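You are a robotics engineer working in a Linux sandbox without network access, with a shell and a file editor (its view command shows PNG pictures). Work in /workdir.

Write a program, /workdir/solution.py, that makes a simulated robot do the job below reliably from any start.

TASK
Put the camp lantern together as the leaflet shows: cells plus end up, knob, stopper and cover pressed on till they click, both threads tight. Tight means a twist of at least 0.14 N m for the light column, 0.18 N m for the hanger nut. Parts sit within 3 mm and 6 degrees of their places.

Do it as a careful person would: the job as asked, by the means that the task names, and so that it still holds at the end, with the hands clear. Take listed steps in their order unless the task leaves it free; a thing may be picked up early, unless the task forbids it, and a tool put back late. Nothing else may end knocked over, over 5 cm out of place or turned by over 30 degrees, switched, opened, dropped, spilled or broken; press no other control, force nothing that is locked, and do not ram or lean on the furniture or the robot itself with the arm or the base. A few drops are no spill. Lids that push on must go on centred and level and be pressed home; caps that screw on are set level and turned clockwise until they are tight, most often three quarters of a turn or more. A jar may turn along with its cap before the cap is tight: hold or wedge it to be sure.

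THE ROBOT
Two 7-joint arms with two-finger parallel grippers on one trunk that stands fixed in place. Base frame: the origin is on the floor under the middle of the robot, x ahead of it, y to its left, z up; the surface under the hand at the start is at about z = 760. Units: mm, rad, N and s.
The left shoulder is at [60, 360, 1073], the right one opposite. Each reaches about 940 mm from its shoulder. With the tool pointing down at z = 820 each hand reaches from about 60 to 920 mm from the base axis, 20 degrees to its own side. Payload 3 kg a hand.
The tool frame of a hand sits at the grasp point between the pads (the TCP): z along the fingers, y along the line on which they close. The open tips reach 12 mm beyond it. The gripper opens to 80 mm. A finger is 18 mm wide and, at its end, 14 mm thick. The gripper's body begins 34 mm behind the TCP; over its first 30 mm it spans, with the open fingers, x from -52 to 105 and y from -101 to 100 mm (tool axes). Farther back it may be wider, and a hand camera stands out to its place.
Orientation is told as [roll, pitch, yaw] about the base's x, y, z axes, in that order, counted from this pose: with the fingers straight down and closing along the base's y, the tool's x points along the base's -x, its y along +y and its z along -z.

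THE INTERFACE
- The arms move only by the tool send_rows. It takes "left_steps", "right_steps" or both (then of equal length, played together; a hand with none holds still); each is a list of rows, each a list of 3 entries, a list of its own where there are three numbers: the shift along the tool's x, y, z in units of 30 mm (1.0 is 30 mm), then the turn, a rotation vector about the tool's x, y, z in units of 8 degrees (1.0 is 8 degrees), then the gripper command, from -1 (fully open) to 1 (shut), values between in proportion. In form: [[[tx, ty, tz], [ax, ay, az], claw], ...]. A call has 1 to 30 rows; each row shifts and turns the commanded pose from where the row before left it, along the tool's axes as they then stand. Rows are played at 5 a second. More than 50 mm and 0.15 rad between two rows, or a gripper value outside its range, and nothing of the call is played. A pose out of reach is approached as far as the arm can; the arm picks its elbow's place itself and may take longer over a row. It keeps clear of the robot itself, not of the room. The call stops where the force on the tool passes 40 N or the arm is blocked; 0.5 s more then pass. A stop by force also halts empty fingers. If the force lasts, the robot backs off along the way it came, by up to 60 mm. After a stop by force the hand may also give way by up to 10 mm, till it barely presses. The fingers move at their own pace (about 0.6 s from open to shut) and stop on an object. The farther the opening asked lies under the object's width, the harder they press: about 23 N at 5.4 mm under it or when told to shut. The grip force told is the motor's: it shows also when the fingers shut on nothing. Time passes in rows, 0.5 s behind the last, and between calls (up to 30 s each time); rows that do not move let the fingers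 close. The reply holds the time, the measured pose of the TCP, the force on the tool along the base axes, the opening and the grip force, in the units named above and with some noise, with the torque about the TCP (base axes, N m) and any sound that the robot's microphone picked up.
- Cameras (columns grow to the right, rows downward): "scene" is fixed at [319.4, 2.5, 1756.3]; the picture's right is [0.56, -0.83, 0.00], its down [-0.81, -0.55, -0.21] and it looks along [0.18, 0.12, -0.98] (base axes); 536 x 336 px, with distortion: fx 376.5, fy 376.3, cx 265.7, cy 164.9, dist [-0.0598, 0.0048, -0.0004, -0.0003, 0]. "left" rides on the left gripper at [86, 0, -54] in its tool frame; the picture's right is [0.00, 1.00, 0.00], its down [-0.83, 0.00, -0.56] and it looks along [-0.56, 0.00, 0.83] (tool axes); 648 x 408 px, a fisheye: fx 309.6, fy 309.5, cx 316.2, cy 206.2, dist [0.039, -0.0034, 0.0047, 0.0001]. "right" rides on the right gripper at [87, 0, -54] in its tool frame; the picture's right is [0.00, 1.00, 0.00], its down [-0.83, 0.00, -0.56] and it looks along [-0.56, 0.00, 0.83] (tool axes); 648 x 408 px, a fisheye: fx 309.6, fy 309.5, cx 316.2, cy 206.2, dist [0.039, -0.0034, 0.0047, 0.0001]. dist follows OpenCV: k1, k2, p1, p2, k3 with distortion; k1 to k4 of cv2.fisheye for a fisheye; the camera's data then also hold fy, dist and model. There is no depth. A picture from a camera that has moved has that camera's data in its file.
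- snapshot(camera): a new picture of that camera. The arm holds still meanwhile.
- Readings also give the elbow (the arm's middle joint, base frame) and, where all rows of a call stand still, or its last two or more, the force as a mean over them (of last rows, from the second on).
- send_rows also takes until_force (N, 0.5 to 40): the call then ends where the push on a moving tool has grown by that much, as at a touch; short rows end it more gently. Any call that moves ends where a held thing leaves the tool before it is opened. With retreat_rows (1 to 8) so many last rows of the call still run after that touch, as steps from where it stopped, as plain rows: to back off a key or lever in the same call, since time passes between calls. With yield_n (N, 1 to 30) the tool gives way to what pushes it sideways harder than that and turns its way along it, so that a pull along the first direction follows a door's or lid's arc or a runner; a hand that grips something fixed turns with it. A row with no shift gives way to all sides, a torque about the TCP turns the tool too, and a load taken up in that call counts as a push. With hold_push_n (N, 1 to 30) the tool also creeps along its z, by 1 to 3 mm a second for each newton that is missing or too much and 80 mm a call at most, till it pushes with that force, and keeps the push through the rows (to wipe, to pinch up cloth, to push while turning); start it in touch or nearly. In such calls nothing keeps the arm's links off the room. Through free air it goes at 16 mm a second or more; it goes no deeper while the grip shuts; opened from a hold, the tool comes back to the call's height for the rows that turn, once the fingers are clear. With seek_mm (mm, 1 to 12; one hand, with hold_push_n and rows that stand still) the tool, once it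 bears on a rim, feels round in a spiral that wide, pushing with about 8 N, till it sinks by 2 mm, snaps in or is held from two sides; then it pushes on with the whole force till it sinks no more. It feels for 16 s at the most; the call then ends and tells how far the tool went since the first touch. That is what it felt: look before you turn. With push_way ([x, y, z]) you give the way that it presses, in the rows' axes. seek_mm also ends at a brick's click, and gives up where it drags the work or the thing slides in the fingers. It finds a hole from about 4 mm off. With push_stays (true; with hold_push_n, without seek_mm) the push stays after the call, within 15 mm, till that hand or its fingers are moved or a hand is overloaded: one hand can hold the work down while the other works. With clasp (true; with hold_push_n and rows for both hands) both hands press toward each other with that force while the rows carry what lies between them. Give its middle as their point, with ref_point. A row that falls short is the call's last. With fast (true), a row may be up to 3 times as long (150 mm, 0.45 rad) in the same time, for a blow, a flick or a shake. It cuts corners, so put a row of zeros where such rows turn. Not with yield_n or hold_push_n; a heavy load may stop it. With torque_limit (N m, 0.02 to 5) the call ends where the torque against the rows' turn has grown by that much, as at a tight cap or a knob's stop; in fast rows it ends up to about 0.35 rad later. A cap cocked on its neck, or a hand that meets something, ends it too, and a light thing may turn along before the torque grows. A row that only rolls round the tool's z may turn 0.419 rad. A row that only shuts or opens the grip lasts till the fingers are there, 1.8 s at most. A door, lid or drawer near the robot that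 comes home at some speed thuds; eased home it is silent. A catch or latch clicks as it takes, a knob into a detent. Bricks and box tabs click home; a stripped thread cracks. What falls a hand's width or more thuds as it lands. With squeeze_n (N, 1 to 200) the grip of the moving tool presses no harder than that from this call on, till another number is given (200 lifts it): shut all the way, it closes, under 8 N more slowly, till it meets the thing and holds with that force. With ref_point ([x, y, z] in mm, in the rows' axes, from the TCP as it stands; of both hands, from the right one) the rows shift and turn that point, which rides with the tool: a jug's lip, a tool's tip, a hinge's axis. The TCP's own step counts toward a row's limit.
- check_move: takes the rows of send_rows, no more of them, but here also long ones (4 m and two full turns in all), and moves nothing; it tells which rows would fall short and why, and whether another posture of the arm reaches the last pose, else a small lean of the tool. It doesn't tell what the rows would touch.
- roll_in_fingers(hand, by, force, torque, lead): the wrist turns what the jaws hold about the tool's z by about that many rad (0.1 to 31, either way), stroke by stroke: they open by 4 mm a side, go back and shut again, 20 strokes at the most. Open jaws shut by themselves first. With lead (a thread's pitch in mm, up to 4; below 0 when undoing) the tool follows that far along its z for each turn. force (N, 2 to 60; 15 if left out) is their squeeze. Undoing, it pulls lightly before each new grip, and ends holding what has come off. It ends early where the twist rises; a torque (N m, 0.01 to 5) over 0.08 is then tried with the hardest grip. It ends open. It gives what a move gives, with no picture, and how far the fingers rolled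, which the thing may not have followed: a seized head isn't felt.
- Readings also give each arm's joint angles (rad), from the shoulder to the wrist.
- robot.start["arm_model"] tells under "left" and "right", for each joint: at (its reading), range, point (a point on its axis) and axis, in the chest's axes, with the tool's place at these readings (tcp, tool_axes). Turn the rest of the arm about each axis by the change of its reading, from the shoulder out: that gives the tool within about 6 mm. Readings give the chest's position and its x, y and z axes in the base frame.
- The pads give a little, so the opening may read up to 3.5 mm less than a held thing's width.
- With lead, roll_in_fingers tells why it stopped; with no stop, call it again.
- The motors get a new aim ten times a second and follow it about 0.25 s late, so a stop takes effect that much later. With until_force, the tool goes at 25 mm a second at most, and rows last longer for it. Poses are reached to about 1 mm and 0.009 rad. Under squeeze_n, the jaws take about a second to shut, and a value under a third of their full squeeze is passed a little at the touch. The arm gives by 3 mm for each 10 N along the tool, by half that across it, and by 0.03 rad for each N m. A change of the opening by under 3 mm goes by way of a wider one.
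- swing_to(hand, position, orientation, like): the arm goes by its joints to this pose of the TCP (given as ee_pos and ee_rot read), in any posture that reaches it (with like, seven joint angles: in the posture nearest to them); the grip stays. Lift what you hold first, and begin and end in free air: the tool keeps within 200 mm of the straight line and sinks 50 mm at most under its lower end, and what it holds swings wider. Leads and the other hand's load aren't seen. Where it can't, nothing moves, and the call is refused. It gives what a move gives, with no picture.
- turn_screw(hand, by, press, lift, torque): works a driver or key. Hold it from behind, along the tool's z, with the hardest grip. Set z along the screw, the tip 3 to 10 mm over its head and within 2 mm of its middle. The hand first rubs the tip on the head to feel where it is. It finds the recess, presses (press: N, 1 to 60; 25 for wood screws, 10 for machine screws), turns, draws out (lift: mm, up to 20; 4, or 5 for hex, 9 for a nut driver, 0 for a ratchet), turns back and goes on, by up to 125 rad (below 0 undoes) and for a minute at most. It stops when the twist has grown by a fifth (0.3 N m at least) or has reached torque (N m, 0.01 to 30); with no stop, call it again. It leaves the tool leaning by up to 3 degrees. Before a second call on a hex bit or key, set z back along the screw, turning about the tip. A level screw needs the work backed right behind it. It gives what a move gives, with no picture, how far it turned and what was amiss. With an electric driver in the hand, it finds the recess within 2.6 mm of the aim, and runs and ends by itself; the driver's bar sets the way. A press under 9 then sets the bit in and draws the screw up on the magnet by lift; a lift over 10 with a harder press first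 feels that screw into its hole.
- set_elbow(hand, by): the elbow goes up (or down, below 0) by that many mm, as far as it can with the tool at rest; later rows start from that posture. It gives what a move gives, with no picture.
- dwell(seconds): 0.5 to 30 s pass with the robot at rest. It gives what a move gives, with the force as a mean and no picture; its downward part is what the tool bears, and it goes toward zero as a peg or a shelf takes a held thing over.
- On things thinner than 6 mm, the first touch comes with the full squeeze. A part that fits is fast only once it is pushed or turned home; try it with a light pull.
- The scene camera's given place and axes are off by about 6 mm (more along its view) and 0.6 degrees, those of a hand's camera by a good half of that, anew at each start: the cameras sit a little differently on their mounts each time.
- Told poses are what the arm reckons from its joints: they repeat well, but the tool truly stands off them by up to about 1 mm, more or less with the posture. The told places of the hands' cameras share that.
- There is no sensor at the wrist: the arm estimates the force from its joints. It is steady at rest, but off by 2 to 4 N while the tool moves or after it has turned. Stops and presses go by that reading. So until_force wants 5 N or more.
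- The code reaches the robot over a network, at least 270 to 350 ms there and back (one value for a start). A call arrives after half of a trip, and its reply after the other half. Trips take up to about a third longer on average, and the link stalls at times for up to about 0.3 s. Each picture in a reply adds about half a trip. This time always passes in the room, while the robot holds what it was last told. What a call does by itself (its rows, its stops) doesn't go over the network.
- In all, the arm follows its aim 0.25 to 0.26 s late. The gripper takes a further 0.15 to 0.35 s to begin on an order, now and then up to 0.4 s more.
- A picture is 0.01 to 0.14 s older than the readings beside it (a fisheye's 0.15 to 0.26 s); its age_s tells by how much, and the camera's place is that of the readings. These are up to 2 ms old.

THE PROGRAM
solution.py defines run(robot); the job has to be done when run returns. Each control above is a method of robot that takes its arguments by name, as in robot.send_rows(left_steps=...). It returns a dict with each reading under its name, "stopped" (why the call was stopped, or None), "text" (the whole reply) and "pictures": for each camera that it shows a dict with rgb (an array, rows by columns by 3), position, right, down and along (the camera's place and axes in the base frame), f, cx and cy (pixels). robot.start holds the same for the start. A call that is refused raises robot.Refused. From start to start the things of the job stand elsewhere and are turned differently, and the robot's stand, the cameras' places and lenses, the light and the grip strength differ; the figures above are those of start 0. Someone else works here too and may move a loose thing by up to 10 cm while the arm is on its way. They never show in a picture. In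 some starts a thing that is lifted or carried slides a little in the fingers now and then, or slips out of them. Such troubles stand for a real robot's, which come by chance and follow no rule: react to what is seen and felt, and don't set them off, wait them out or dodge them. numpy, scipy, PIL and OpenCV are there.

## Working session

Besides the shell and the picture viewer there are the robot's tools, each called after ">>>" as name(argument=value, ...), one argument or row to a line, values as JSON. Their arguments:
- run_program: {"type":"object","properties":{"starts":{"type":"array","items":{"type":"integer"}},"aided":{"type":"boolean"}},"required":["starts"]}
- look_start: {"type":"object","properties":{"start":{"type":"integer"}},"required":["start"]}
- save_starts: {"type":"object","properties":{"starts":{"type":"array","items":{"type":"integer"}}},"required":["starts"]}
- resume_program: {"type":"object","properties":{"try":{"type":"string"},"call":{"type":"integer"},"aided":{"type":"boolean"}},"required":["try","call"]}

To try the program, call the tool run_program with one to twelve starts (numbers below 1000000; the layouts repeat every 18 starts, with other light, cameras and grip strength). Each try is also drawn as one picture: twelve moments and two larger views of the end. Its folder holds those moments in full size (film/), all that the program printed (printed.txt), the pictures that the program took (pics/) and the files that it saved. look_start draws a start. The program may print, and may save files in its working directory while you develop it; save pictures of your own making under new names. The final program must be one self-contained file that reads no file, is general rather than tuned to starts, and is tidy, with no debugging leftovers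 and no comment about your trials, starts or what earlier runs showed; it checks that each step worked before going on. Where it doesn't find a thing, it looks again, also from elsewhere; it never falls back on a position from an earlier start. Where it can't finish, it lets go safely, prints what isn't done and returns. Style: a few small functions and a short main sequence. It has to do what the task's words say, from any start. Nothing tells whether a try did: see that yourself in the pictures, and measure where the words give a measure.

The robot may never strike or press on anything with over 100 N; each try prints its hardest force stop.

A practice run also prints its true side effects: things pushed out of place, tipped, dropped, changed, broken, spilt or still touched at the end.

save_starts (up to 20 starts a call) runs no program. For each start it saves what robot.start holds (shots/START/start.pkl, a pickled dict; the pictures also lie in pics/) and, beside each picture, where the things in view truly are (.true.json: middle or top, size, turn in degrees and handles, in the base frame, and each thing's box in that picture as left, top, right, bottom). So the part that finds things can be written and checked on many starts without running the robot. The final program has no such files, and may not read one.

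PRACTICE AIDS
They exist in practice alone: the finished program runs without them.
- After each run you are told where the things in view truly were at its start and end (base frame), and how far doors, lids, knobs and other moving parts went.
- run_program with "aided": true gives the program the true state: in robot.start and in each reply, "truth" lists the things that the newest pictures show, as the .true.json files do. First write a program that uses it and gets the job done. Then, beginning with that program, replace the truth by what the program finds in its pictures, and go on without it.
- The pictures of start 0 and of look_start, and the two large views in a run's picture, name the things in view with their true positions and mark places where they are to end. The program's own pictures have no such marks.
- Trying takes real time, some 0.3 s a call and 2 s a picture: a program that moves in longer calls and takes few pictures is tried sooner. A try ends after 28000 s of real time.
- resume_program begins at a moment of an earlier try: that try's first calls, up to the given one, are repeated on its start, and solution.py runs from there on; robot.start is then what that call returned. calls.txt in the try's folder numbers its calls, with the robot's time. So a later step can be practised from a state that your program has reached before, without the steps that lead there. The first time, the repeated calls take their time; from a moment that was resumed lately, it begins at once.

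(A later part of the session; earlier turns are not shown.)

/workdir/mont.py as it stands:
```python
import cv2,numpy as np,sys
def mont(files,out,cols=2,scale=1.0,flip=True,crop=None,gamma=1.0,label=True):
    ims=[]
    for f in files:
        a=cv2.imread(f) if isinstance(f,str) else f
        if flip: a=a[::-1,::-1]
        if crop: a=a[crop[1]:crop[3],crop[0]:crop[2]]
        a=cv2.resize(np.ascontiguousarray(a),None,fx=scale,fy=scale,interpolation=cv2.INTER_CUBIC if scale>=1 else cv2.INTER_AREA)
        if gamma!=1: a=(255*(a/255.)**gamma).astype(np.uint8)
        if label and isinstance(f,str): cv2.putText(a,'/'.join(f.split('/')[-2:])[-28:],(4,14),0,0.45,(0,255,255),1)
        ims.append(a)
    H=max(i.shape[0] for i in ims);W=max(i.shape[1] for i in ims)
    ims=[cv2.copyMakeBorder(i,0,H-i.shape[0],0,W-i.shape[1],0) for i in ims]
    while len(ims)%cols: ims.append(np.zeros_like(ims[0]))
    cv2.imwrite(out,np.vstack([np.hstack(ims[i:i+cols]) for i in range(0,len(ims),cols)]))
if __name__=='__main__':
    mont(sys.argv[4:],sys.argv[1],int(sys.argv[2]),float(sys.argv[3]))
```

```bash
cd /workdir; cat wrap.py; cat ex.py; cat build.sh; cat solution.py; cat survey.txt | head -60
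```

```text
"""dev wrapper: logs what lantern.py does"""
import sys,time,pickle,os,functools,copy; sys.path.insert(0,'/workdir')
import numpy as np
import lantern as L
from lantern import *
np.set_printoptions(suppress=True,precision=1,linewidth=200)
NAMES={'lantern base':'base','purple cell':'cell','frosted globe':'globe','guard rod':'rod','lantern roof':'roof','dimmer knob':'knob','port stopper':'stopper','battery cover':'cover','light column':'column','hanger nut':'nut'}
S=dict(t=0,n=0,truth=[],dump=0,text='')
def pp(T): return f'{np.round(T[:3,3],1)} y{bearing(T[:2,0]):.1f} l{lean_of(T):.1f}'
def log(*a): print(f'[{S["n"]} {S["t"]:.0f}s]',*a,flush=True)
class Spy:
    def __init__(s,r): s.r=r;s.start=r.start;s.Refused=r.Refused
    def __getattr__(s,k):
        def call(**kw):
            x=getattr(s.r,k)(**kw);S['n']+=1;S['t']=x.get('time',S['t'])
            if k=='snapshot': S['truth']=x.get('truth',[])
            else: S['text']=x['text'];S['last']=x
            if x.get('heard'): log('   HEARD',x['heard'])
            if x.get('stopped') and 'until_force' not in kw: log('   STOPPED',x['stopped'])
            if 'out of reach' in x['text']: log('   OUT OF REACH')
            return x
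        return call
def true_of(part):
    c=[t for t in S['truth'] if NAMES.get(t['name'])==part.name]
    if not c: return ''
    m=apply(part.pose,[0,-16,19]) if part.name=='base' else apply(part.pose,[0,0,17]) if part.name=='nut' else part.middle
    t=min(c,key=lambda t:norm(t['centre']-m));return f'| err {m-t["centre"]} yaw {t["yaw"]} tilt {t["tilt"]}'
def dump(tag,*things):
    S['dump']+=1;pickle.dump(things,open(f'd{S["n"]:04d}_{tag}.pkl','wb'))
def _get(v): d=dict(v.__dict__);d['rgb']=v.rgb.astype(np.uint8);return d
def _set(v,d): v.__dict__.update(d);v.rgb=v.rgb.astype(np.float32)
View.__getstate__=_get;View.__setstate__=_set
def _aget(a): d=dict(a.__dict__);d['robot']=None;return d
Arm.__getstate__=_aget
def _bget(b):
    d=dict(b.__dict__);d['ground']=(d['ground']-700).clip(0,255).astype(np.uint8);return d
def _bset(b,d): b.__dict__.update(d);b.ground=b.ground.astype(np.float32)+700
Bench.__getstate__=_bget;Bench.__setstate__=_bset
def hook(name,before=None,after=None):
    f=getattr(L,name)
    @functools.wraps(f)
    def g(*a,**k):
        t0=time.process_time();x=before(*a,**k) if before else None
        r=f(*a,**k)
        if after: after(r,x,time.process_time()-t0,*a,**k)
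        return r
    setattr(L,name,g)
last={}
hook('evidence',after=lambda r,x,t,*a,**k:last.update(ev=r))
hook('refit',after=lambda r,x,t,*a,**k:last.update(fit=r))
hook('fit_mount',after=lambda r,x,t,sh,p,vs:log('mount',step_of(vs[0].mount).round(2).tolist(),'support %.2f'%r.support,len(vs)))
def stock(r,x,t,b,vs,names):
    log('stock',r,'%.0fs cpu'%t)
    if 'rod' in names:
        dump('stock',b,vs)
        for p in b.parts(): print('      ',p.name,pp(p.pose),'%.2f'%getattr(p,'rated',0))
hook('take_stock',after=stock)
_find=Scan.find
def find(s,*a):
    r=_find(s,*a)
    for q,p in r: p.rated=q
    return r
Scan.find=find
hook('plan_drawing',after=lambda r,x,t,b:log('drawing',r.arm and (r.arm.side,pp(r.goal)),'%.1f'%r.cost))
def nm(r,x,t,b,step):
    log(f'=== step {b.done} {step.name}: {r.part.name} {pp(r.part.pose)} {r.arm.side} tilt {lean_of(r.grip@FINGERS_DOWN):.0f} -> {pp(r.goal)} cost {r.cost:.1f} ({t:.0f}s)');dump('plan',b)
hook('next_move',after=nm)
def mb(b,p,vs): dump('measure_'+p.name,b,p,vs);return p.pose.copy()
hook('measure',mb,lambda r,x,t,b,p,vs:log('  measure',p.name,pp(p.pose),'moved',step_of(inv(x)@p.pose),'ev %.2f'%last['ev'],true_of(p)))
def tb(b,vs,sc=()): dump('track',b,vs,sc);return b.lantern.pose.copy()
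hook('track',tb,lambda r,x,t,b,vs,sc=():log('  track',pp(b.lantern.pose),'moved',step_of(inv(x)@b.lantern.pose),'sup %.2f'%last['fit'].support,last['fit'].count,true_of(b.lantern)))
def hb(b,a,v): dump('hold_'+a.part.name,b,a,v);return a.held.copy()
def ha(r,x,t,b,a,v):
    q=Part(a.part.name,a.part.shape,a.pose@a.held)
    log('  hold',a.part.name,'tip moved',(a.held-x)[:3,3],'turn',step_of(a.held@inv(x))[3:],'sup %.2f'%last['fit'].support,last['fit'].count,'w',a.width,true_of(q))
hook('check_hold',hb,ha)
hook('line_up',after=lambda r,x,t,a,seat,h:log('  lined',offset(a,seat)))
_feel=Arm.feel
def feel(a,goal,force,stride=5.0):
    r=_feel(a,goal,force,stride);log('  feel',force,'free' if r else 'TOUCH','short',(a.pose-goal)[:3,3],'F',np.array(S['last'][a.side+'_ft_force']));return r
Arm.feel=feel
hook('click',after=lambda r,x,t,b,a,*k:log('  click',r,'push',a.push))
def tw(r,x,t,a,name): log('  twist %.3f'%r)
hook('stored_twist',after=tw)
def lg(r,x,t,b,a,p): dump('letgo_'+p.name,b,p,r)
hook('let_go',after=lg)
def fa(r,x,t,b,a,step,goal):
    log('  fitted',step.name,'rel',step_of(inv(b.lantern.pose@step.seat)@x.pose)[:3],'ev %.2f'%last['ev'],'sup %.2f'%last['fit'].support,true_of(x))
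hook('fit',lambda b,a,*k:a.part,fa)
def run(robot): L.run(Spy(robot));log('end')
"""experiment helpers for resumed runs"""
import sys,pickle,os,fcntl; sys.path.insert(0,'/workdir')
import wrap
from wrap import *
import lantern as L
def seed(path,robot):
    b=pickle.load(open('/workdir/'+path,'rb'))[0];spy=Spy(robot)
    for a in b.arms: a.robot=spy;a.note(robot.start)
    S['last']=robot.start;S['t']=robot.start['time']
    return b,spy
def job():
    with open('/workdir/queue.txt','r+') as f:
        fcntl.flock(f,fcntl.LOCK_EX);l=f.read().split('\n');f.seek(0);f.truncate();f.write('\n'.join(l[1:]))
    print('JOB',l[0]);return l[0].split()
def st(a,tag,ref=None):
    x=S['last'];p=place_of(a.pose) if ref is None else place_of(a.pose)-ref
    log(tag,p,'h%.0f'%heading_of(a.pose),'l%.1f'%lean_of(a.pose@FINGERS_DOWN),'F',np.array(x[a.side+'_ft_force']),'T',x[a.side+'_ft_torque'],'w',a.width,'N',x[a.side+'_finger_force'],(x['stopped'] or '')[:70])
def tr(spy,cam,*names):
    log('     ',[(t['name'][-6:],t['centre'],t['yaw'],t['tilt']) for t in spy.snapshot(camera=cam)['truth'] if any(n in t['name'] for n in names)])
#!/bin/bash
cd /workdir; cat src/[a-z]_*.py | sed -e :a -e '/^\n*$/{$d;N;ba' -e '}' > lantern.py
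import sys; sys.path.insert(0,'/workdir')
from ex import *
def run(robot):
    j=job()
    b,r=seed(f'runs/{j[0]}/{j[1]}_track.pkl',robot);a=b.working;a.claw=1.0
    name=a.part.name;step=LEAFLET[b.done];seat=b.lantern.pose@step.seat
    grip=inv(a.held)[2,3];ref=apply(seat,grip*UP);N=3
    a.part=None
    def rel():
        t={NAMES.get(t['name']):t for t in r.snapshot(camera='scene')['truth']}
        return 'rel %.0f base %s %.0f tilt %s z %s'%(L.wrap(t[name]['yaw']-t['base']['yaw']),t['base']['centre'],t['base']['yaw'],t['base']['tilt'],t[name]['centre'][2])
    log(rel())
    op=opening_for(name)
    a.open(op)
    a.move(shift(*ref+(4.2+1.1)*UP)@turn(z=heading_of(a.pose))@FINGERS_DOWN)
    for k,stroke in enumerate((285,285,285,285)):
        if k: a.open(op)
        a.spin(a.wrist-145,1.1)
        a.shut(N)
        a.spin(stroke);st(a,'turned',ref);log(rel())
    first=True
    for N,pace in ((10,4),(10,23),(10,60),(14,4),(14,23),(14,60),(16,4),(16,12),(16,23),(16,60),(20,4),(20,12),(20,23),(24,4),(24,12)):
        if not first:
            a.shut(20);a.spin(-25,pace=12)
        a.open(op);a.spin(a.wrist-30,first*.8);first=False
        a.shut(3);a.shut(N)
        n=int(60/pace)+1
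        a.play([np.array([0,0,0,0,0,60/n])]*n,**({'fast':True} if pace>24 else {}));st(a,f'N{N} pace{pace}',ref);log('        ',rel())
    a.open(op);a.rise(60)
--- 0
[554.0, 295.2, 1023.2] [600.2, -189.4, 1089.7] [ 319.4    2.5 1756.3] [-0.2, -0.1, 1073.0] 16
   battery cover  [439.0, 353.0, 802.0] [92.0, 92.0, 72.0] 149.0 0 [766.0, 838.0] 
   dimmer knob    [310.0, -158.0, 768.0] [20.0, 20.0, 16.0] -175.0 0 [760.0, 776.0] 
   frosted globe  [329.0, -90.0, 803.0] [57.0, 57.0, 74.0] -124.0 0 [766.0, 840.0] 
   guard rod      [592.0, -147.0, 808.0] [10.0, 10.0, 85.0] -90.0 0 [766.0, 851.0] 
   guard rod      [592.0, -109.0, 808.0] [10.0, 10.0, 85.0] -90.0 0 [766.0, 851.0] 
   guard rod      [592.0, -71.0, 808.0] [10.0, 10.0, 85.0] -90.0 0 [766.0, 851.0] 
   guard rod      [592.0, -33.0, 808.0] [10.0, 10.0, 85.0] -90.0 0 [766.0, 851.0] 
   hanger nut     [377.0, 80.0, 783.0] [28.0, 28.0, 34.0] -66.0 0 [766.0, 800.0] 
   lantern base   [544.0, 52.0, 785.0] [92.0, 124.0, 38.0] 82.0 0 [766.0, 804.0] 
   lantern roof   [446.0, -85.0, 778.0] [92.0, 92.0, 25.0] 85.0 0 [766.0, 791.0] 
   light column   [432.0, 53.0, 813.0] [26.0, 26.0, 94.0] -177.0 0 [766.0, 860.0] 
   port stopper   [387.0, 134.0, 776.0] [20.0, 14.0, 21.0] -153.0 0 [766.0, 787.0] 
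   purple cell    [552.0, 357.0, 799.0] [18.0, 18.0, 66.0] 157.0 0 [766.0, 831.0] 
   purple cell    [591.0, 382.0, 799.0] [18.0, 18.0, 66.0] 165.0 0 [766.0, 831.0] 
   purple cell    [592.0, 271.0, 799.0] [18.0, 18.0, 66.0] -90.0 0 [766.0, 831.0] 
   purple cell    [608.0, 153.0, 799.0] [18.0, 18.0, 66.0] 41.0 0 [766.0, 831.0] 
--- 1
[640.9, 276.2, 1094.0] [495.0, -164.7, 1070.1] [ 314.7  -81.3 1726.9] [-0.1, -0.1, 1073.0] 16
   battery cover  [578.0, 377.0, 802.0] [92.0, 92.0, 72.0] 42.0 0 [766.0, 838.0] 
   dimmer knob    [538.0, -201.0, 774.0] [20.0, 20.0, 16.0] -105.0 0 [766.0, 782.0] 
   frosted globe  [603.0, 209.0, 803.0] [57.0, 57.0, 74.0] -120.0 0 [766.0, 840.0] 
   guard rod      [692.0, -147.0, 808.0] [10.0, 10.0, 85.0] -90.0 0 [766.0, 851.0] 
   guard rod      [692.0, -109.0, 808.0] [10.0, 10.0, 85.0] -90.0 0 [766.0, 851.0] 
   guard rod      [692.0, -71.0, 808.0] [10.0, 10.0, 85.0] -90.0 0 [766.0, 851.0] 
   guard rod      [692.0, -33.0, 808.0] [10.0, 10.0, 85.0] -90.0 0 [766.0, 851.0] 
   hanger nut     [452.0, 65.0, 783.0] [28.0, 28.0, 34.0] 12.0 0 [766.0, 800.0] 
   lantern base   [691.0, 59.0, 785.0] [92.0, 124.0, 38.0] 117.0 0 [766.0, 804.0] 
   lantern roof   [543.0, 89.0, 778.0] [92.0, 92.0, 25.0] -69.0 0 [766.0, 791.0] 
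   light column   [405.0, 119.0, 807.0] [26.0, 26.0, 94.0] 42.0 0 [760.0, 854.0] 
   port stopper   [458.0, -37.0, 776.0] [20.0, 14.0, 21.0] 62.0 0 [766.0, 787.0] 
   purple cell    [692.0, 271.0, 799.0] [18.0, 18.0, 66.0] -90.0 0 [766.0, 831.0] 
   purple cell    [692.0, 309.0, 799.0] [18.0, 18.0, 66.0] -90.0 0 [766.0, 831.0] 
   purple cell    [692.0, 347.0, 799.0] [18.0, 18.0, 66.0] -90.0 0 [766.0, 831.0] 
   purple cell    [760.0, 161.0, 793.0] [18.0, 18.0, 66.0] -78.0 0 [760.0, 825.0] 
--- 2
[604.7, 164.8, 1089.3] [496.6, -340.0, 1053.1] [ 442.3 -223.2 1741.3] [0.0, 0.0, 1072.9] 16
   battery cover  [672.0, 229.0, 802.0] [92.0, 92.0, 72.0] 92.0 0 [766.0, 838.0] 
   dimmer knob    [723.0, -216.0, 774.0] [20.0, 20.0, 16.0] -46.0 0 [766.0, 782.0] 
   frosted globe  [551.0, -45.0, 803.0] [57.0, 57.0, 74.0] -4.0 0 [766.0, 840.0] 
   guard rod      [792.0, -297.0, 808.0] [10.0, 10.0, 85.0] -90.0 0 [766.0, 851.0] 
   guard rod      [792.0, -259.0, 808.0] [10.0, 10.0, 85.0] -90.0 0 [766.0, 851.0] 
   guard rod      [792.0, -221.0, 808.0] [10.0, 10.0, 85.0] -90.0 0 [766.0, 851.0] 
   guard rod      [792.0, -183.0, 808.0] [10.0, 10.0, 85.0] -90.0 0 [766.0, 851.0] 
   hanger nut     [553.0, -245.0, 783.0] [28.0, 28.0, 34.0] 178.0 0 [766.0, 800.0] 
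   lantern base   [775.0, -32.0, 785.0] [92.0, 124.0, 38.0] 88.0 0 [766.0, 804.0] 
   lantern roof   [675.0, -307.0, 778.0] [92.0, 92.0, 25.0] 99.0 0 [766.0, 791.0] 
   light column   [686.0, 101.0, 813.0] [26.0, 26.0, 94.0] 22.0 0 [766.0, 860.0] 
   port stopper   [543.0, -119.0, 776.0] [20.0, 14.0, 21.0] -107.0 0 [766.0, 787.0] 
   purple cell    [734.0, -133.0, 799.0] [18.0, 18.0, 66.0] -5.0 0 [766.0, 831.0] 
   purple cell    [772.0, 234.0, 799.0] [18.0, 18.0, 66.0] 72.0 0 [766.0, 831.0] 
   purple cell    [792.0, 121.0, 799.0] [18.0, 18.0, 66.0] -90.0 0 [766.0, 831.0] 
   purple cell    [792.0, 159.0, 799.0] [18.0, 18.0, 66.0] -90.0 0 [766.0, 831.0] 
--- 3
[615.9, 292.5, 1023.2] [655.0, -220.4, 1019.8] [ 210.7 -674.4 1070.7] [0.0, -0.0, 1072.8] 16
   battery cover  [500.0, 357.0, 802.0] [92.0, 92.0, 72.0] 93.0 0 [766.0, 838.0] 
   dimmer knob    [397.0, -122.0, 774.0] [20.0, 20.0, 16.0] 2.0 0 [766.0, 782.0] 
   frosted globe  [364.0, 54.0, 802.0] [57.0, 57.0, 74.0] -156.0 12 [758.0, 846.0] 
   guard rod      [642.0, -147.0, 808.0] [10.0, 10.0, 85.0] -90.0 0 [766.0, 851.0] 
```

View /workdir/start0/pics/000_scene.png

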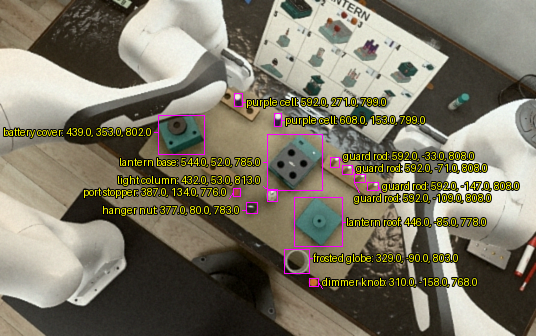

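```bash
cd /workdir; ls runs; ls runs/030_start13 | head -80; cat dev.py
```

```text
002_start1
003_start0
004_start0
005_start0
006_start4
007_start0
008_start16
009_start1
010_start1
011_start1
012_start1
013_start1
014_start1
015_start1
016_start1
017_start1
018_start1
019_start1
020_start1
021_start1
022_start1
023_start1
024_start1
025_start1
026_start1
027_start1
028_start18
028_start19
028_start20
028_start21
028_start22
028_start23
028_start24
028_start25
028_start26
028_start27
028_start28
028_start29
029_start30
029_start31
029_start32
029_start33
029_start34
029_start35
030_start1
030_start12
030_start13
030_start17
031_start13
032_start13
033_start13
calls.txt
d0035_plan.pkl
d0035_stock.pkl
d0039_measure_knob.pkl
d0046_hold_knob.pkl
d0046_track.pkl
d0049_hold_knob.pkl
d0049_track.pkl
d0063_letgo_knob.pkl
d0063_plan.pkl
d0063_track.pkl
d0067_measure_stopper.pkl
d0074_hold_stopper.pkl
d0074_track.pkl
d0077_hold_stopper.pkl
d0077_track.pkl
d0088_letgo_stopper.pkl
d0088_plan.pkl
d0088_track.pkl
d0092_measure_cell.pkl
d0099_hold_cell.pkl
d0099_track.pkl
d0102_hold_cell.pkl
d0102_track.pkl
d0112_letgo_cell.pkl
d0112_plan.pkl
d0112_track.pkl
d0116_measure_cell.pkl
d0123_hold_cell.pkl
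d0123_track.pkl
d0126_hold_cell.pkl
d0126_track.pkl
d0133_letgo_cell.pkl
d0133_plan.pkl
d0133_track.pkl
d0137_measure_cell.pkl
d0144_hold_cell.pkl
d0144_track.pkl
d0147_hold_cell.pkl
d0147_track.pkl
d0157_letgo_cell.pkl
d0157_plan.pkl
d0157_track.pkl
d0161_measure_cell.pkl
d0168_hold_cell.pkl
d0168_track.pkl
d0171_hold_cell.pkl
d0171_track.pkl
d0180_letgo_cell.pkl
d0180_plan.pkl
d0180_track.pkl
d0184_measure_cover.pkl
d0191_hold_cover.pkl
d0191_track.pkl
d0194_hold_cover.pkl
d0194_track.pkl
d0207_letgo_cover.pkl
d0207_plan.pkl
d0207_track.pkl
d0211_measure_column.pkl
d0218_hold_column.pkl
d0218_track.pkl
d0221_hold_column.pkl
d0221_track.pkl
d0345_letgo_column.pkl
d0345_plan.pkl
d0345_track.pkl
d0349_measure_globe.pkl
d0356_hold_globe.pkl
d0356_track.pkl
d0359_hold_globe.pkl
d0359_track.pkl
d0369_letgo_globe.pkl
d0369_plan.pkl
d0369_track.pkl
d0374_measure_rod.pkl
d0381_hold_rod.pkl
d0381_track.pkl
d0384_hold_rod.pkl
d0384_track.pkl
import pickle,sys
from lantern import *
import lantern as L
from mont import mont
np.set_printoptions(suppress=True,precision=2,linewidth=200)
def tool_of(d,h):
    T=shift(*d[h+'_ee_pos']);T[:3,:3]=Rotation.from_euler('xyz',d[h+'_ee_rot']).as_matrix()@FINGERS_DOWN[:3,:3];return T
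def load(f,mount=None):
    d=pickle.load(open(f,'rb'));h,p=list(d['pictures'].items())[0]
    v=View(p,np.eye(4) if mount is None else mount,[(gripper(d[h+'_width']),tool_of(d,h))]);v.d=d;v.tool=tool_of(d,h);return v
def overlay(v,items,zoom=3,size=200,gamma=.75,centre=None):
    ms=[mark_edges(v,s,T,2) for s,T in items]
    c=np.vstack([m.pixels for m in ms]) if centre is None else np.array([centre])
    c=(c.min(0)+c.max(0))/2 if len(c) else v.centre
    o=c-size/2
    im=cv2.warpAffine(v.rgb,np.array([[zoom,0,-o[0]*zoom],[0,zoom,-o[1]*zoom]],float),(int(size*zoom),int(size*zoom)),flags=cv2.INTER_CUBIC)
    im=np.ascontiguousarray((255*(im.clip(0,255)/255)**gamma).astype(np.uint8)[...,::-1])
    for m in ms:
        if not len(m.points): continue
        off,w=nearest_edges(m,2)
        for p,a,b in zip(m.pixels,off,w):
            cv2.circle(im,tuple(np.rint((p-o)*zoom).astype(int)),1,(0,255,0) if abs(a)<.7 and b>.4 else (0,0,255),-1)
    return im
def pp(T): return f'{np.round(T[:3,3],1)} yaw {bearing(T[:2,0]):.1f} lean {lean_of(T):.1f}'
def tune(name,shape,pose,views,dims):
    """dims: list of (label, fn(shape,delta)->shape); prints best delta"""
    out=[]
    for lab,fn in dims:
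        ds=np.arange(-3,3.01,.25);sc=[]
        for d in ds:
            s=0
            for v in views:
                m=mark_edges(v,fn(shape,d),pose,1)
                if len(m.points):
                    g=m.strength[:,len(m.offsets)//2];s+=(g/(g+25)).sum()/len(g)
            sc.append(s)
        sc=np.array(sc);out.append('%s %+.2f (%.3f)'%(lab,ds[sc.argmax()],(sc.max()-np.median(sc))/len(views)))
    print('  ',name,'; '.join(out))
def ed(*mods):
    def fn(shape,d):
        S=[list(shape.solids),list(shape.rims)]
        for grp,i,fields in mods:
            s=S[grp][i];S[grp][i]=s._replace(**{f:getattr(s,f)+d for f in fields.split()})
        return Shape(tuple(S[0]),tuple(S[1]))
    return fn
from scipy.spatial import cKDTree
def fitdims(make,p0,sets,free_mount=False,prior=2.0,iters=6):
    """sets: list of [pose, views, spread]; make(**p)->Shape"""
    p=dict(p0);keys=list(p)
    for it in range(iters):
        S=make(**p);rows=[];n=len(keys)+6*len(sets);reach=3 if it<2 else 2
        for k,(T,vs,sp) in enumerate(sets):
            for v in vs:
                m=mark_edges(v,S,T,reach)
                if not len(m.points): continue
                J=np.zeros((len(m.points),n));J[:,len(keys)+6*k:len(keys)+6*k+6]=drift(m,T,T);eye=apply(inv(T),place_of(v.pose))
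                for j,key in enumerate(keys):
                    q=dict(p);q[key]+=.05;P,W=edges(make(**q),eye);d,i=cKDTree(np.c_[P,abs(W)*3]).query(np.c_[m.points,abs(edges(S,eye)[1][cKDTree(edges(S,eye)[0]).query(m.points)[1]])*3])
                    J[:,j]=np.where(d<.12,((v.project(apply(T,P[i]))-m.pixels)*m.normals).sum(1)/.05,0)
                rows.append((J,*nearest_edges(m,reach)))
        J=np.vstack([r[0] for r in rows]);o=np.hstack([r[1] for r in rows]);w=np.hstack([r[2] for r in rows])
        K=np.diag(1/np.square([prior]*len(keys)+[x for s in sets for x in s[2]]));st=np.zeros(n)
        away=np.r_[[p[k]-p0[k] for k in keys],np.zeros(n-len(keys))]
        for _ in range(6):
            t=.5*w/(1+((o-J@st)/.5)**2);A=J.T*t@J+K;st=np.linalg.solve(A,J.T*t@o-K@away)
        for j,key in enumerate(keys): p[key]+=st[j]
        for k,s in enumerate(sets): s[0]=s[0]@nudge(st[len(keys)+6*k:][:6])
    sd=np.sqrt(np.diag(np.linalg.inv(A)))
    print('  ',' '.join(f'{k}={p[k]:.2f}({sd[j]:.1f})' for j,k in enumerate(keys)),'| med res %.2f'%np.median(abs(o-J@st)[w>.5]),[pp(s[0]) for s in sets][:2])
    return make(**p)
def loadv(f):
    rgb,told,focal,centre,lens,mount,pose,width=pickle.load(open(f,'rb'))[:8]
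    v=View.__new__(View);v.rgb=rgb.astype(np.float32);v.told=told;v.focal=focal;v.centre=centre;v.lens=lens;v.mount=mount;v.screens=[(gripper(width),pose)];v.tool=pose;return v
def bgr(v): return np.ascontiguousarray(v.rgb.astype(np.uint8)[...,::-1])
import glob
def shots(s):
    sh,things=pickle.load(open(glob.glob(f'runs/02[89]_start{s}/shots.pkl')[0],'rb'));mounts={'left':np.eye(4),'right':np.eye(4)};vs=[]
    for tag,side,p,pose,w in sh:
        v=View(p,mounts[side],[(gripper(w),pose)]);v.tag=tag;v.side=side;v.tool=pose;vs.append(v)
    return vs,things
NAMES={'lantern base':'base','purple cell':'cell','frosted globe':'globe','guard rod':'rod','lantern roof':'roof','dimmer knob':'knob','port stopper':'stopper','battery cover':'cover','light column':'column','hanger nut':'nut'}
HT={'base':38,'cell':65,'globe':74,'rod':85,'roof':25,'knob':16,'stopper':21,'cover':72,'column':94,'nut':34}
def true_parts(things):
    out=[]
    for t in things:
        if t['name'] not in NAMES: continue
        k=NAMES[t['name']];T=shift(*t['centre'])@turn(z=t['yaw'])@shift(y=16*(k=='base'),z=-HT[k]/2)
        if any(k==a and norm(T[:3,3]-b[:3,3])<5 for a,b,_ in out): continue
        out.append((k,T,t['tilt']))
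    return out
def survey_views(s):
    vs,th=shots(s);M=pickle.load(open('mounts.pkl','rb'))
    for v in vs: v.mount[:]=M[s,v.side]
    return [v for v in vs if v.tag=='survey'],true_parts(th)
class FakeRobot:
    start=pickle.load(open('/workdir/shots/0/start.pkl','rb'))
def found(s):
    parts,ground,mat=pickle.load(open(f'found/{s}.pkl','rb'))
    for p in parts:
        p.shape=SHAPES[p.name]
        if lean_of(p.pose)<4 or p.name in('knob','nut','stopper') and lean_of(p.pose)<20:
            p.pose=shift(*p.middle[:2],MAT if mat[cell_of(p.middle)] else TABLE)@turn(z=bearing(p.pose[:2,0]))
    return [p for p in parts if p.name=='base'][0],[p for p in parts if p.name!='base'],ground,mat
def fake_bench(s):
    b=Bench(FakeRobot);b.lantern,b.loose,b.ground,b.mat=found(s)
    b.racks=grown(heights_of([p for p in b.loose if p.name in('cell','rod')]),12)>0
    return b
```

```bash
cd /workdir; for s in 1 17; do echo "---- $s"; awk '/=== step 0/,/=== step 3/' runs/030_start$s/printed.txt | cut -c1-190 | head -90; done
```

```text
---- 1
[35 93s] === step 0 knob: knob [ 537.5 -201.5  766.4] y0.0 l0.0 left tilt 0 -> [743.3  60.4 788.3] y177.2 l0.0 cost 2.9 (0s)
[39 132s]   measure knob [ 538.5 -202.   766.3] y0.0 l1.0 moved [ 1.  -0.4 -0.  -0.9  0.5 -0. ] ev 0.27 | err [ 0.6 -0.8  0.3] yaw -105.0 tilt 0
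[42 137s]   feel 9 free short [0.  0.3 0.1] F [-0.8  0.7  1.5]
[46 146s]   hold knob tip moved [ 1.4 -0.2 -0.2] turn [0.1 6.6 0. ] sup 0.76 36 w 18.9 | err [0.7 0.7 0.1] yaw 73.0 tilt 1
[46 146s]   track [677.5  51.3 766.7] y117.6 l0.2 moved [-0.  -0.3  0.4 -0.2 -0.1  0.5] sup 0.82 397 | err [ 0.6 -0.4  0.8] yaw 117.0 tilt 0
[48 149s]   feel 9 free short [ 0.1  0.9 -0.2] F [ 0.   0.3 -1.1]
[49 149s]   hold knob tip moved [-3.1 -0.1  1. ] turn [ 0.  -8.8  0. ] sup 0.81 34 w 18.9 | err [ 3.3  1.6 -1. ] yaw 73.0 tilt 6
[49 149s]   track [677.5  51.4 766.7] y117.5 l0.3 moved [ 0.1 -0.1 -0.  -0.1 -0.  -0.2] sup 0.76 751 | err [ 0.6 -0.3  0.8] yaw 117.0 tilt 0
[53 154s]   lined [-0.6 -0.1 10.6]
[54 156s]   feel 5 TOUCH short [ 0.2 -0.5  6.6] F [0.  1.1 0.1]
[56 157s]   hold knob tip moved [ 2.6 -0.2 -1.9] turn [0.  8.4 0. ] sup 0.83 33 w 18.9 | err [1.3 0.7 0.5] yaw 73.0 tilt 3
[56 157s]   track [677.5  51.5 766.8] y117.3 l0.2 moved [ 0.1 -0.1  0.1  0.1  0.  -0.2] sup 0.75 706 | err [ 0.7 -0.2  0.9] yaw 117.0 tilt 0
[60 162s]   lined [-0.1  0.1 10.3]
[61 163s]   feel 5 TOUCH short [-0.1 -0.   6.4] F [ 0.9 -0.4 -0.2]
[66 168s]   lined [-0.8 -0.4 10.7]
[67 170s]   feel 5 TOUCH short [0.8 0.6 6.4] F [1.2 0.3 1. ]
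[70 173s]   lined [-0.1  0.  11.1]
[71 174s]   feel 5 free short [-0.2 -0.4  0.7] F [-0.2  0.4  1.9]
[75 178s]    HEARD snap
[76 179s]   click True push 6.2
[81 186s]   track [677.6  51.5 766.8] y117.3 l0.2 moved [-0.1  0.  -0.   0.1 -0.1  0. ] sup 0.81 415 | err [ 0.8 -0.3  0.8] yaw 117.0 tilt 0
[81 186s]   fitted knob rel [ 0.   0.1 -0.7] ev 0.20 sup 0.92 | err [ 0.5 -0.4  0.1] yaw 73.0 tilt 0
[81 186s] === step 1 stopper: stopper [457.8 -37.7 766.2] y63.4 l0.0 left tilt 0 -> [723.5  99.8 781.7] y-62.7 l0.2 cost 3.1 (0s)
[85 195s]   measure stopper [458.9 -38.2 766.5] y62.1 l1.0 moved [ 0.  -1.2  0.4 -1.   0.1 -1.3] ev 0.28 | err [ 0.7 -1.1  1. ] yaw 62.0 tilt 0
[88 199s]   feel 9 free short [-0.2 -0.4  0.4] F [-1.5  0.4 -0.3]
[92 208s]   hold stopper tip moved [-1.5  0.  -1. ] turn [ 0.   1.5 -0. ] sup 0.73 42 w 19.2 | err [-0.7 -0.8  1.1] yaw -62.0 tilt 2
[92 208s]   track [677.4  51.2 767.3] y117.4 l0.3 moved [-0.2  0.3  0.5  0.3  0.5  0.1] sup 0.83 515 | err [ 0.7 -0.4  1.2] yaw 117.0 tilt 0
[94 211s]   feel 9 free short [0.9 0.2 0.5] F [-0.1  0.2 -0.1]
[95 211s]   hold stopper tip moved [-0.1 -0.  -0. ] turn [ 0. -0. -0.] sup 0.66 42 w 19.2 | err [-0.9 -0.8  1. ] yaw -62.0 tilt 4
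[95 211s]   track [677.5  51.1 767.3] y117.5 l0.6 moved [-0.1 -0.   0.   0.1  0.2  0.1] sup 0.82 897 | err [ 0.7 -0.3  1.2] yaw 117.0 tilt 0
[97 214s]   lined [-0.1 -0.1  9.5]
[98 215s]   feel 5 free short [-0.4 -0.3  0.7] F [-1.5 -1.8  0.9]
[99 216s]    HEARD snap
[100 217s]   click True push 2.7
[105 224s]   track [677.7  51.4 767.1] y117.1 l0.4 moved [ 0.2 -0.3 -0.2 -0.1 -0.2 -0.4] sup 0.86 736 | err [-0.  -0.2  1. ] yaw 117.0 tilt 0
[105 224s]   fitted stopper rel [0. 0. 1.] ev 0.25 sup 0.90 | err [ 0.7 -0.2  0.9] yaw -62.0 tilt 0
[105 224s] === step 2 cell: cell [692.6 308.3 766.2] y-2.0 l0.0 left tilt 0 -> [649.4  60.5 773. ] y-32.9 l0.4 cost 0.1 (0s)
[109 233s]   measure cell [692.7 309.  766.3] y-2.0 l0.2 moved [ 0.1  0.7  0.1  0.1 -0.2 -0. ] ev 0.26 | err [ 0.6 -0.1 -0.2] yaw -90.0 tilt 0
[112 238s]   feel 9 free short [-0.6  0.  -0.1] F [-0.8 -2.7 -0.6]
[116 245s]   hold cell tip moved [-0.8  0.5 -0.3] turn [-0.4 -0.3 -0. ] sup 0.88 94 w 17.5 | err [ 0.2 -0.5 -0. ] yaw -121.0 tilt 1
[116 245s]   track [677.8  51.3 766.9] y117.1 l0.2 moved [-0.2 -0.1 -0.1 -0.4 -0.2 -0.1] sup 0.88 802 | err [-0.  -0.4  1. ] yaw 117.0 tilt 0
[118 248s]   feel 9 free short [-0.6  0.   0. ] F [ 0.3  0.2 -1. ]
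[119 248s]   hold cell tip moved [0.  0.1 0. ] turn [-0.2  0.1  0. ] sup 0.90 94 w 17.5 | err [ 0.7 -0.4  0.3] yaw -121.0 tilt 1
[119 248s]   track [677.9  51.4 767. ] y117.1 l0.4 moved [ 0.1 -0.1  0.1 -0.1  0.   0. ] sup 0.86 1602 | err [-0.  -0.3  1.1] yaw 117.0 tilt 0
[123 253s]   lined [-1.1  0.1 33.4]
[124 256s]   feel 5 TOUCH short [-0.2  0.4  0.8] F [-1.1 -1.  -0.8]
[129 261s]   track [677.8  51.5 767.1] y117.1 l0.1 moved [ 0.1  0.   0.   0.3 -0.   0. ] sup 0.85 905 | err [ 0.  -0.2  1.1] yaw 117.0 tilt 0
[129 261s]   fitted cell rel [ 0.2 -0.2 -0.7] ev 0.21 sup 0.86 | err [ 0.7 -0.9 -0.2] yaw -121.0 tilt 0
[129 261s] === step 3 cell: cell [692.2 270.5 766.1] y4.0 l0.0 left tilt 0 -> [668.7  23.3 773.1] y-62.9 l0.1 cost 0.0 (0s)
---- 17
[35 96s] === step 0 knob: knob [ 445.4 -137.5  766. ] y0.0 l0.0 left tilt 0 -> [612.9  63.1 789.3] y-22.2 l0.0 cost 1.9 (0s)
[39 134s]   measure knob [ 445.  -138.2  764.7] y0.0 l0.8 moved [-0.3 -0.8 -1.2 -0.7  0.4 -0. ] ev 0.25 | err [ 0.1 -0.1 -1.3] yaw -170.0 tilt 0
[42 139s]   feel 9 free short [-0.5  0.3 -0.3] F [ 0.  -0.6  1.2]
[46 146s]   hold knob tip moved [-3.9 -0.2  1. ] turn [ 0.1 -3.1  0. ] sup 0.78 32 w 18.8 | err [-2.7 -1.2 -3. ] yaw 168.0 tilt 1
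[46 146s]   track [679.4  67.1 766.5] y-67.2 l0.2 moved [ 0.  -0.1 -0.7  0.2 -0.1 -0. ] sup 0.87 446 | err [ 0.6 -0.   0.5] yaw -67.0 tilt 0
[48 150s]   feel 9 free short [0.6 0.1 0.2] F [0.9 0.6 1.3]
[49 150s]   hold knob tip moved [ 0.3 -0.1  0. ] turn [0.  0.1 0. ] sup 0.87 33 w 18.8 | err [-2.5 -0.6 -2.5] yaw 168.0 tilt 4
[49 150s]   track [679.2  67.  766.2] y-67.2 l0.2 moved [ 0.  -0.2 -0.3 -0.1 -0.   0. ] sup 0.84 807 | err [ 0.4 -0.1  0.2] yaw -67.0 tilt 0
[52 154s]   lined [-0.1 -0.2 11.2]
[53 156s]   feel 5 TOUCH short [-0.4 -0.6  5.7] F [ 1.1 -0.2  1.2]
[54 157s]   feel 8 TOUCH short [ 0.4 -0.5  5.8] F [-0.3  0.8  0.8]
[56 158s]   hold knob tip moved [ 0.2 -0.1 -0.1] turn [ 0.  -0.2  0. ] sup 0.89 34 w 18.8 | err [-2.2 -0.5 -2.4] yaw 168.0 tilt 3
[56 158s]   track [679.3  67.  766. ] y-67.2 l0.2 moved [ 0.1  0.1 -0.2 -0.1 -0.   0. ] sup 0.86 720 | err [ 0.5 -0.2  0. ] yaw -67.0 tilt 0
[60 163s]   lined [-0.3  0.4 10.4]
[61 165s]   feel 5 TOUCH short [-0.  -0.4  6.3] F [-0.6 -0.4 -1.6]
[66 170s]   lined [-0.5  0.1 10. ]
[67 172s]   feel 5 TOUCH short [0.8 0.3 6.1] F [-0.8 -1.1  0.3]
[72 177s]   lined [-0.8  0.3 10.5]
[73 179s]   feel 5 TOUCH short [-0.4 -1.1  5.6] F [-1.4  0.8  0. ]
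[74 180s]   feel 8 TOUCH short [-0.3 -0.4  5.7] F [-1.8 -1.8  0.8]
[79 186s]   lined [ 0.3  0.2 11.1]
[80 187s]   feel 5 TOUCH short [0.3 0.1 6.1] F [-0.7  0.  -1.4]
[85 193s]   lined [ 0.1 -0.2  9.7]
[86 194s]   feel 5 TOUCH short [0.2 0.2 6. ] F [-0.2  0.2 -0.1]
[87 196s]   feel 8 TOUCH short [0.  0.2 6. ] F [-0.1  0.7  1.8]
[92 201s]   lined [-0.3  0.8 10.8]
[93 203s]   feel 5 TOUCH short [-0.5 -0.7  6.5] F [0.1 0.6 0. ]
[98 208s]   lined [-0.4 -0.1 11.1]
[99 210s]   feel 5 TOUCH short [ 0.1 -0.8  4.8] F [-0.3 -0.5 -1.3]
[100 211s]   feel 8 free short [-0.3  0.2  0.2] F [-2.7 -1.7  2.8]
[103 214s]    HEARD snap
[104 215s]   click True push 5.2
[109 221s]   track [680.1  67.6 766.2] y-67.5 l0.3 moved [-0.3  1.   0.2  0.3  0.1 -0.3] sup 0.94 465 | err [0.2 0.5 0.1] yaw -68.0 tilt 0
[109 221s]   fitted knob rel [-0.   0.1 -0.9] ev 0.23 sup 0.96 | err [ 0.4 -0.1 -1.1] yaw 168.0 tilt 0
[109 221s] === step 1 stopper: globe [451.5 -28.8 767.5] y-1.5 l0.0 left tilt 0 -> [587.2 255.8 766. ] y0.0 l0.0 cost 7.1 (0s)
[113 230s]   measure globe [451.5 -29.  765.2] y-1.5 l0.1 moved [-0.  -0.1 -2.2 -0.1  0.   0. ] ev 0.27 | err [ 0.5  0.1 -0.8] yaw 115.0 tilt 0
[116 236s]   feel 9 free short [-0.3  0.3 -0.1] F [ 0.3 -0.7 -1.4]
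[120 244s]   hold globe tip moved [-0.3  0.1  0.2] turn [ 0.1 -0.1 -0. ] sup 0.77 251 w 56.2 | err [ 1.3  0.3 -1.3] yaw 116.0 tilt 0
[122 248s]   feel 5 TOUCH short [-0.  -0.2  2.8] F [ 0.1  0.6 -0.4]
[127 254s]   measure globe [587.3 255.8 764.5] y0.3 l0.2 moved [ 0.1  0.2 -0.3 -0.2  0.1 -0. ] ev 0.27 | err [ 1.3 -0.1 -1.5] yaw 117.0 tilt 0
[127 254s] === step 1 stopper: stopper [441.4  44.5 766.8] y132.5 l0.0 left tilt 0 -> [630.2  23.2 780.5] y112.5 l0.3 cost 3.1 (0s)
[131 262s]   measure stopper [441.3  44.  766. ] y132.6 l0.4 moved [-0.3  0.4 -0.7  0.3  0.2  0.1] ev 0.29 | err [0.3 0.1 0.5] yaw 132.0 tilt 0
[134 267s]   feel 9 free short [-0.4 -0.2  0.3] F [ 0.   0.4 -1.5]
[138 274s]   hold stopper tip moved [-1.2 -0.1 -0.3] turn [-0.  -1.   0.1] sup 0.78 42 w 19.2 | err [-0.1 -0.5 -0.4] yaw 113.0 tilt 1
[138 274s]   track [680.   67.5 766.2] y-67.7 l0.2 moved [ 0.1 -0.1 -0.  -0.2  0.  -0.1] sup 0.84 438 | err [0.2 0.4 0.1] yaw -68.0 tilt 0
[140 278s]   feel 9 free short [-0.1  0.1 -0.6] F [ 0.7 -0.2  0. ]
[141 278s]   hold stopper tip moved [-0.1  0.  -0.1] turn [-0.1  0.3  0.1] sup 0.80 42 w 19.2 | err [-0.2  0.1  0. ] yaw 113.0 tilt 2
[141 278s]   track [680.1  67.5 766.1] y-67.6 l0.1 moved [ 0.   0.1 -0.1 -0.2 -0.   0.1] sup 0.80 817 | err [0.3 0.4 0.1] yaw -68.0 tilt 0
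[142 279s]   lined [ 0.1  0.1 11.9]
[143 281s]   feel 5 TOUCH short [ 0.7 -0.   6.2] F [-1.8 -0.3 -0.8]
[145 282s]   hold stopper tip moved [0.3 0.  0.3] turn [-0.1  0.   0.1] sup 0.79 42 w 19.2 | err [-0.3  0.2  0.1] yaw 113.0 tilt 2
[145 282s]   track [680.3  67.5 766.2] y-67.5 l0.2 moved [ 0.1  0.2  0.1 -0.1 -0.1  0.1] sup 0.80 758 | err [0.5 0.4 0.2] yaw -68.0 tilt 0
[146 284s]   lined [ 0.  -0.1 10.6]
[147 286s]   feel 5 TOUCH short [0.8 0.2 5.8] F [-1.4  1.5  0.6]
[149 288s]   lined [-0.2  0.2 11.6]
[150 289s]   feel 5 TOUCH short [0.3 0.3 6. ] F [-0.3 -1.3  2.6]
[155 295s]   lined [-0.8  0.8  8.7]
[156 296s]   feel 5 free short [ 0.1 -0.2  1. ] F [-1.3  1.4 -0.5]
[158 298s]    HEARD snap
[159 299s]   click True push 4.5
[164 306s]   track [680.1  67.1 766. ] y-67.6 l0.2 moved [ 0.2 -0.4 -0.1  0.2 -0.  -0. ] sup 0.88 497 | err [ 0.2  0.1 -0. ] yaw -67.0 tilt 0
[164 306s]   fitted stopper rel [-0.  -0.   0.3] ev 0.26 sup 0.91 | err [ 0.1 -0.2 -0.5] yaw 113.0 tilt 0
[164 306s] === step 2 cell: cell [667.2 329.9 767.8] y0.0 l0.0 left tilt 0 -> [707.5  55.8 772.2] y-142.6 l0.2 cost 0.1 (0s)
[168 315s]   measure cell [667.8 330.5 765.8] y0.0 l0.2 moved [ 0.6  0.5 -2.  -0.  -0.2 -0. ] ev 0.30 | err [ 0.7  0.5 -0.7] yaw 90.0 tilt 0
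[171 320s]   feel 9 free short [ 0.4 -0.5  0.1] F [-1.  -0.2  0.9]
[175 329s]   hold cell tip moved [ 0.9 -0.6  0.6] turn [ 0.2  0.2 -0. ] sup 0.85 95 w 17.6 | err [ 0.5 -0.3 -0.5] yaw -52.0 tilt 0
[175 329s]   track [679.9  67.5 765.5] y-67.5 l0.2 moved [-0.3  0.  -0.5 -0.2 -0.   0. ] sup 0.86 546 | err [ 0.2  0.4 -0.5] yaw -67.0 tilt 0
[177 332s]   feel 9 free short [-0.3  0.1  0.6] F [-0.1  0.7  1.3]
[178 332s]   hold cell tip moved [-0.2  0.6 -0.1] turn [-0.2  0.   0. ] sup 0.87 95 w 17.6 | err [ 0.2 -0.2 -0.3] yaw -52.0 tilt 0
[178 332s]   track [679.9  67.3 765.6] y-67.5 l0.2 moved [ 0.1 -0.1  0.1 -0.   0.  -0. ] sup 0.85 1079 | err [ 0.1  0.3 -0.4] yaw -67.0 tilt 0
[182 338s]   lined [-0.1  0.5 33.2]
[183 341s]   feel 5 TOUCH short [-0.   0.1  1.1] F [ 0.2 -0.3  1.3]
[188 347s]   track [679.7  67.3 765.5] y-67.5 l0.2 moved [-0.  -0.1 -0.1 -0.  -0.  -0. ] sup 0.87 701 | err [-0.   0.3 -0.5] yaw -67.0 tilt 0
[188 347s]   fitted cell rel [-0.2  0.1  0.4] ev 0.24 sup 0.82 | err [ 0.2  0.3 -0.5] yaw -52.0 tilt 0
[188 347s] === step 3 cell: cell [692.3 183.  766.3] y-0.0 l0.0 left tilt 0 -> [691.1  94.7 771.4] y22.5 l0.2 cost 0.0 (0s)
```

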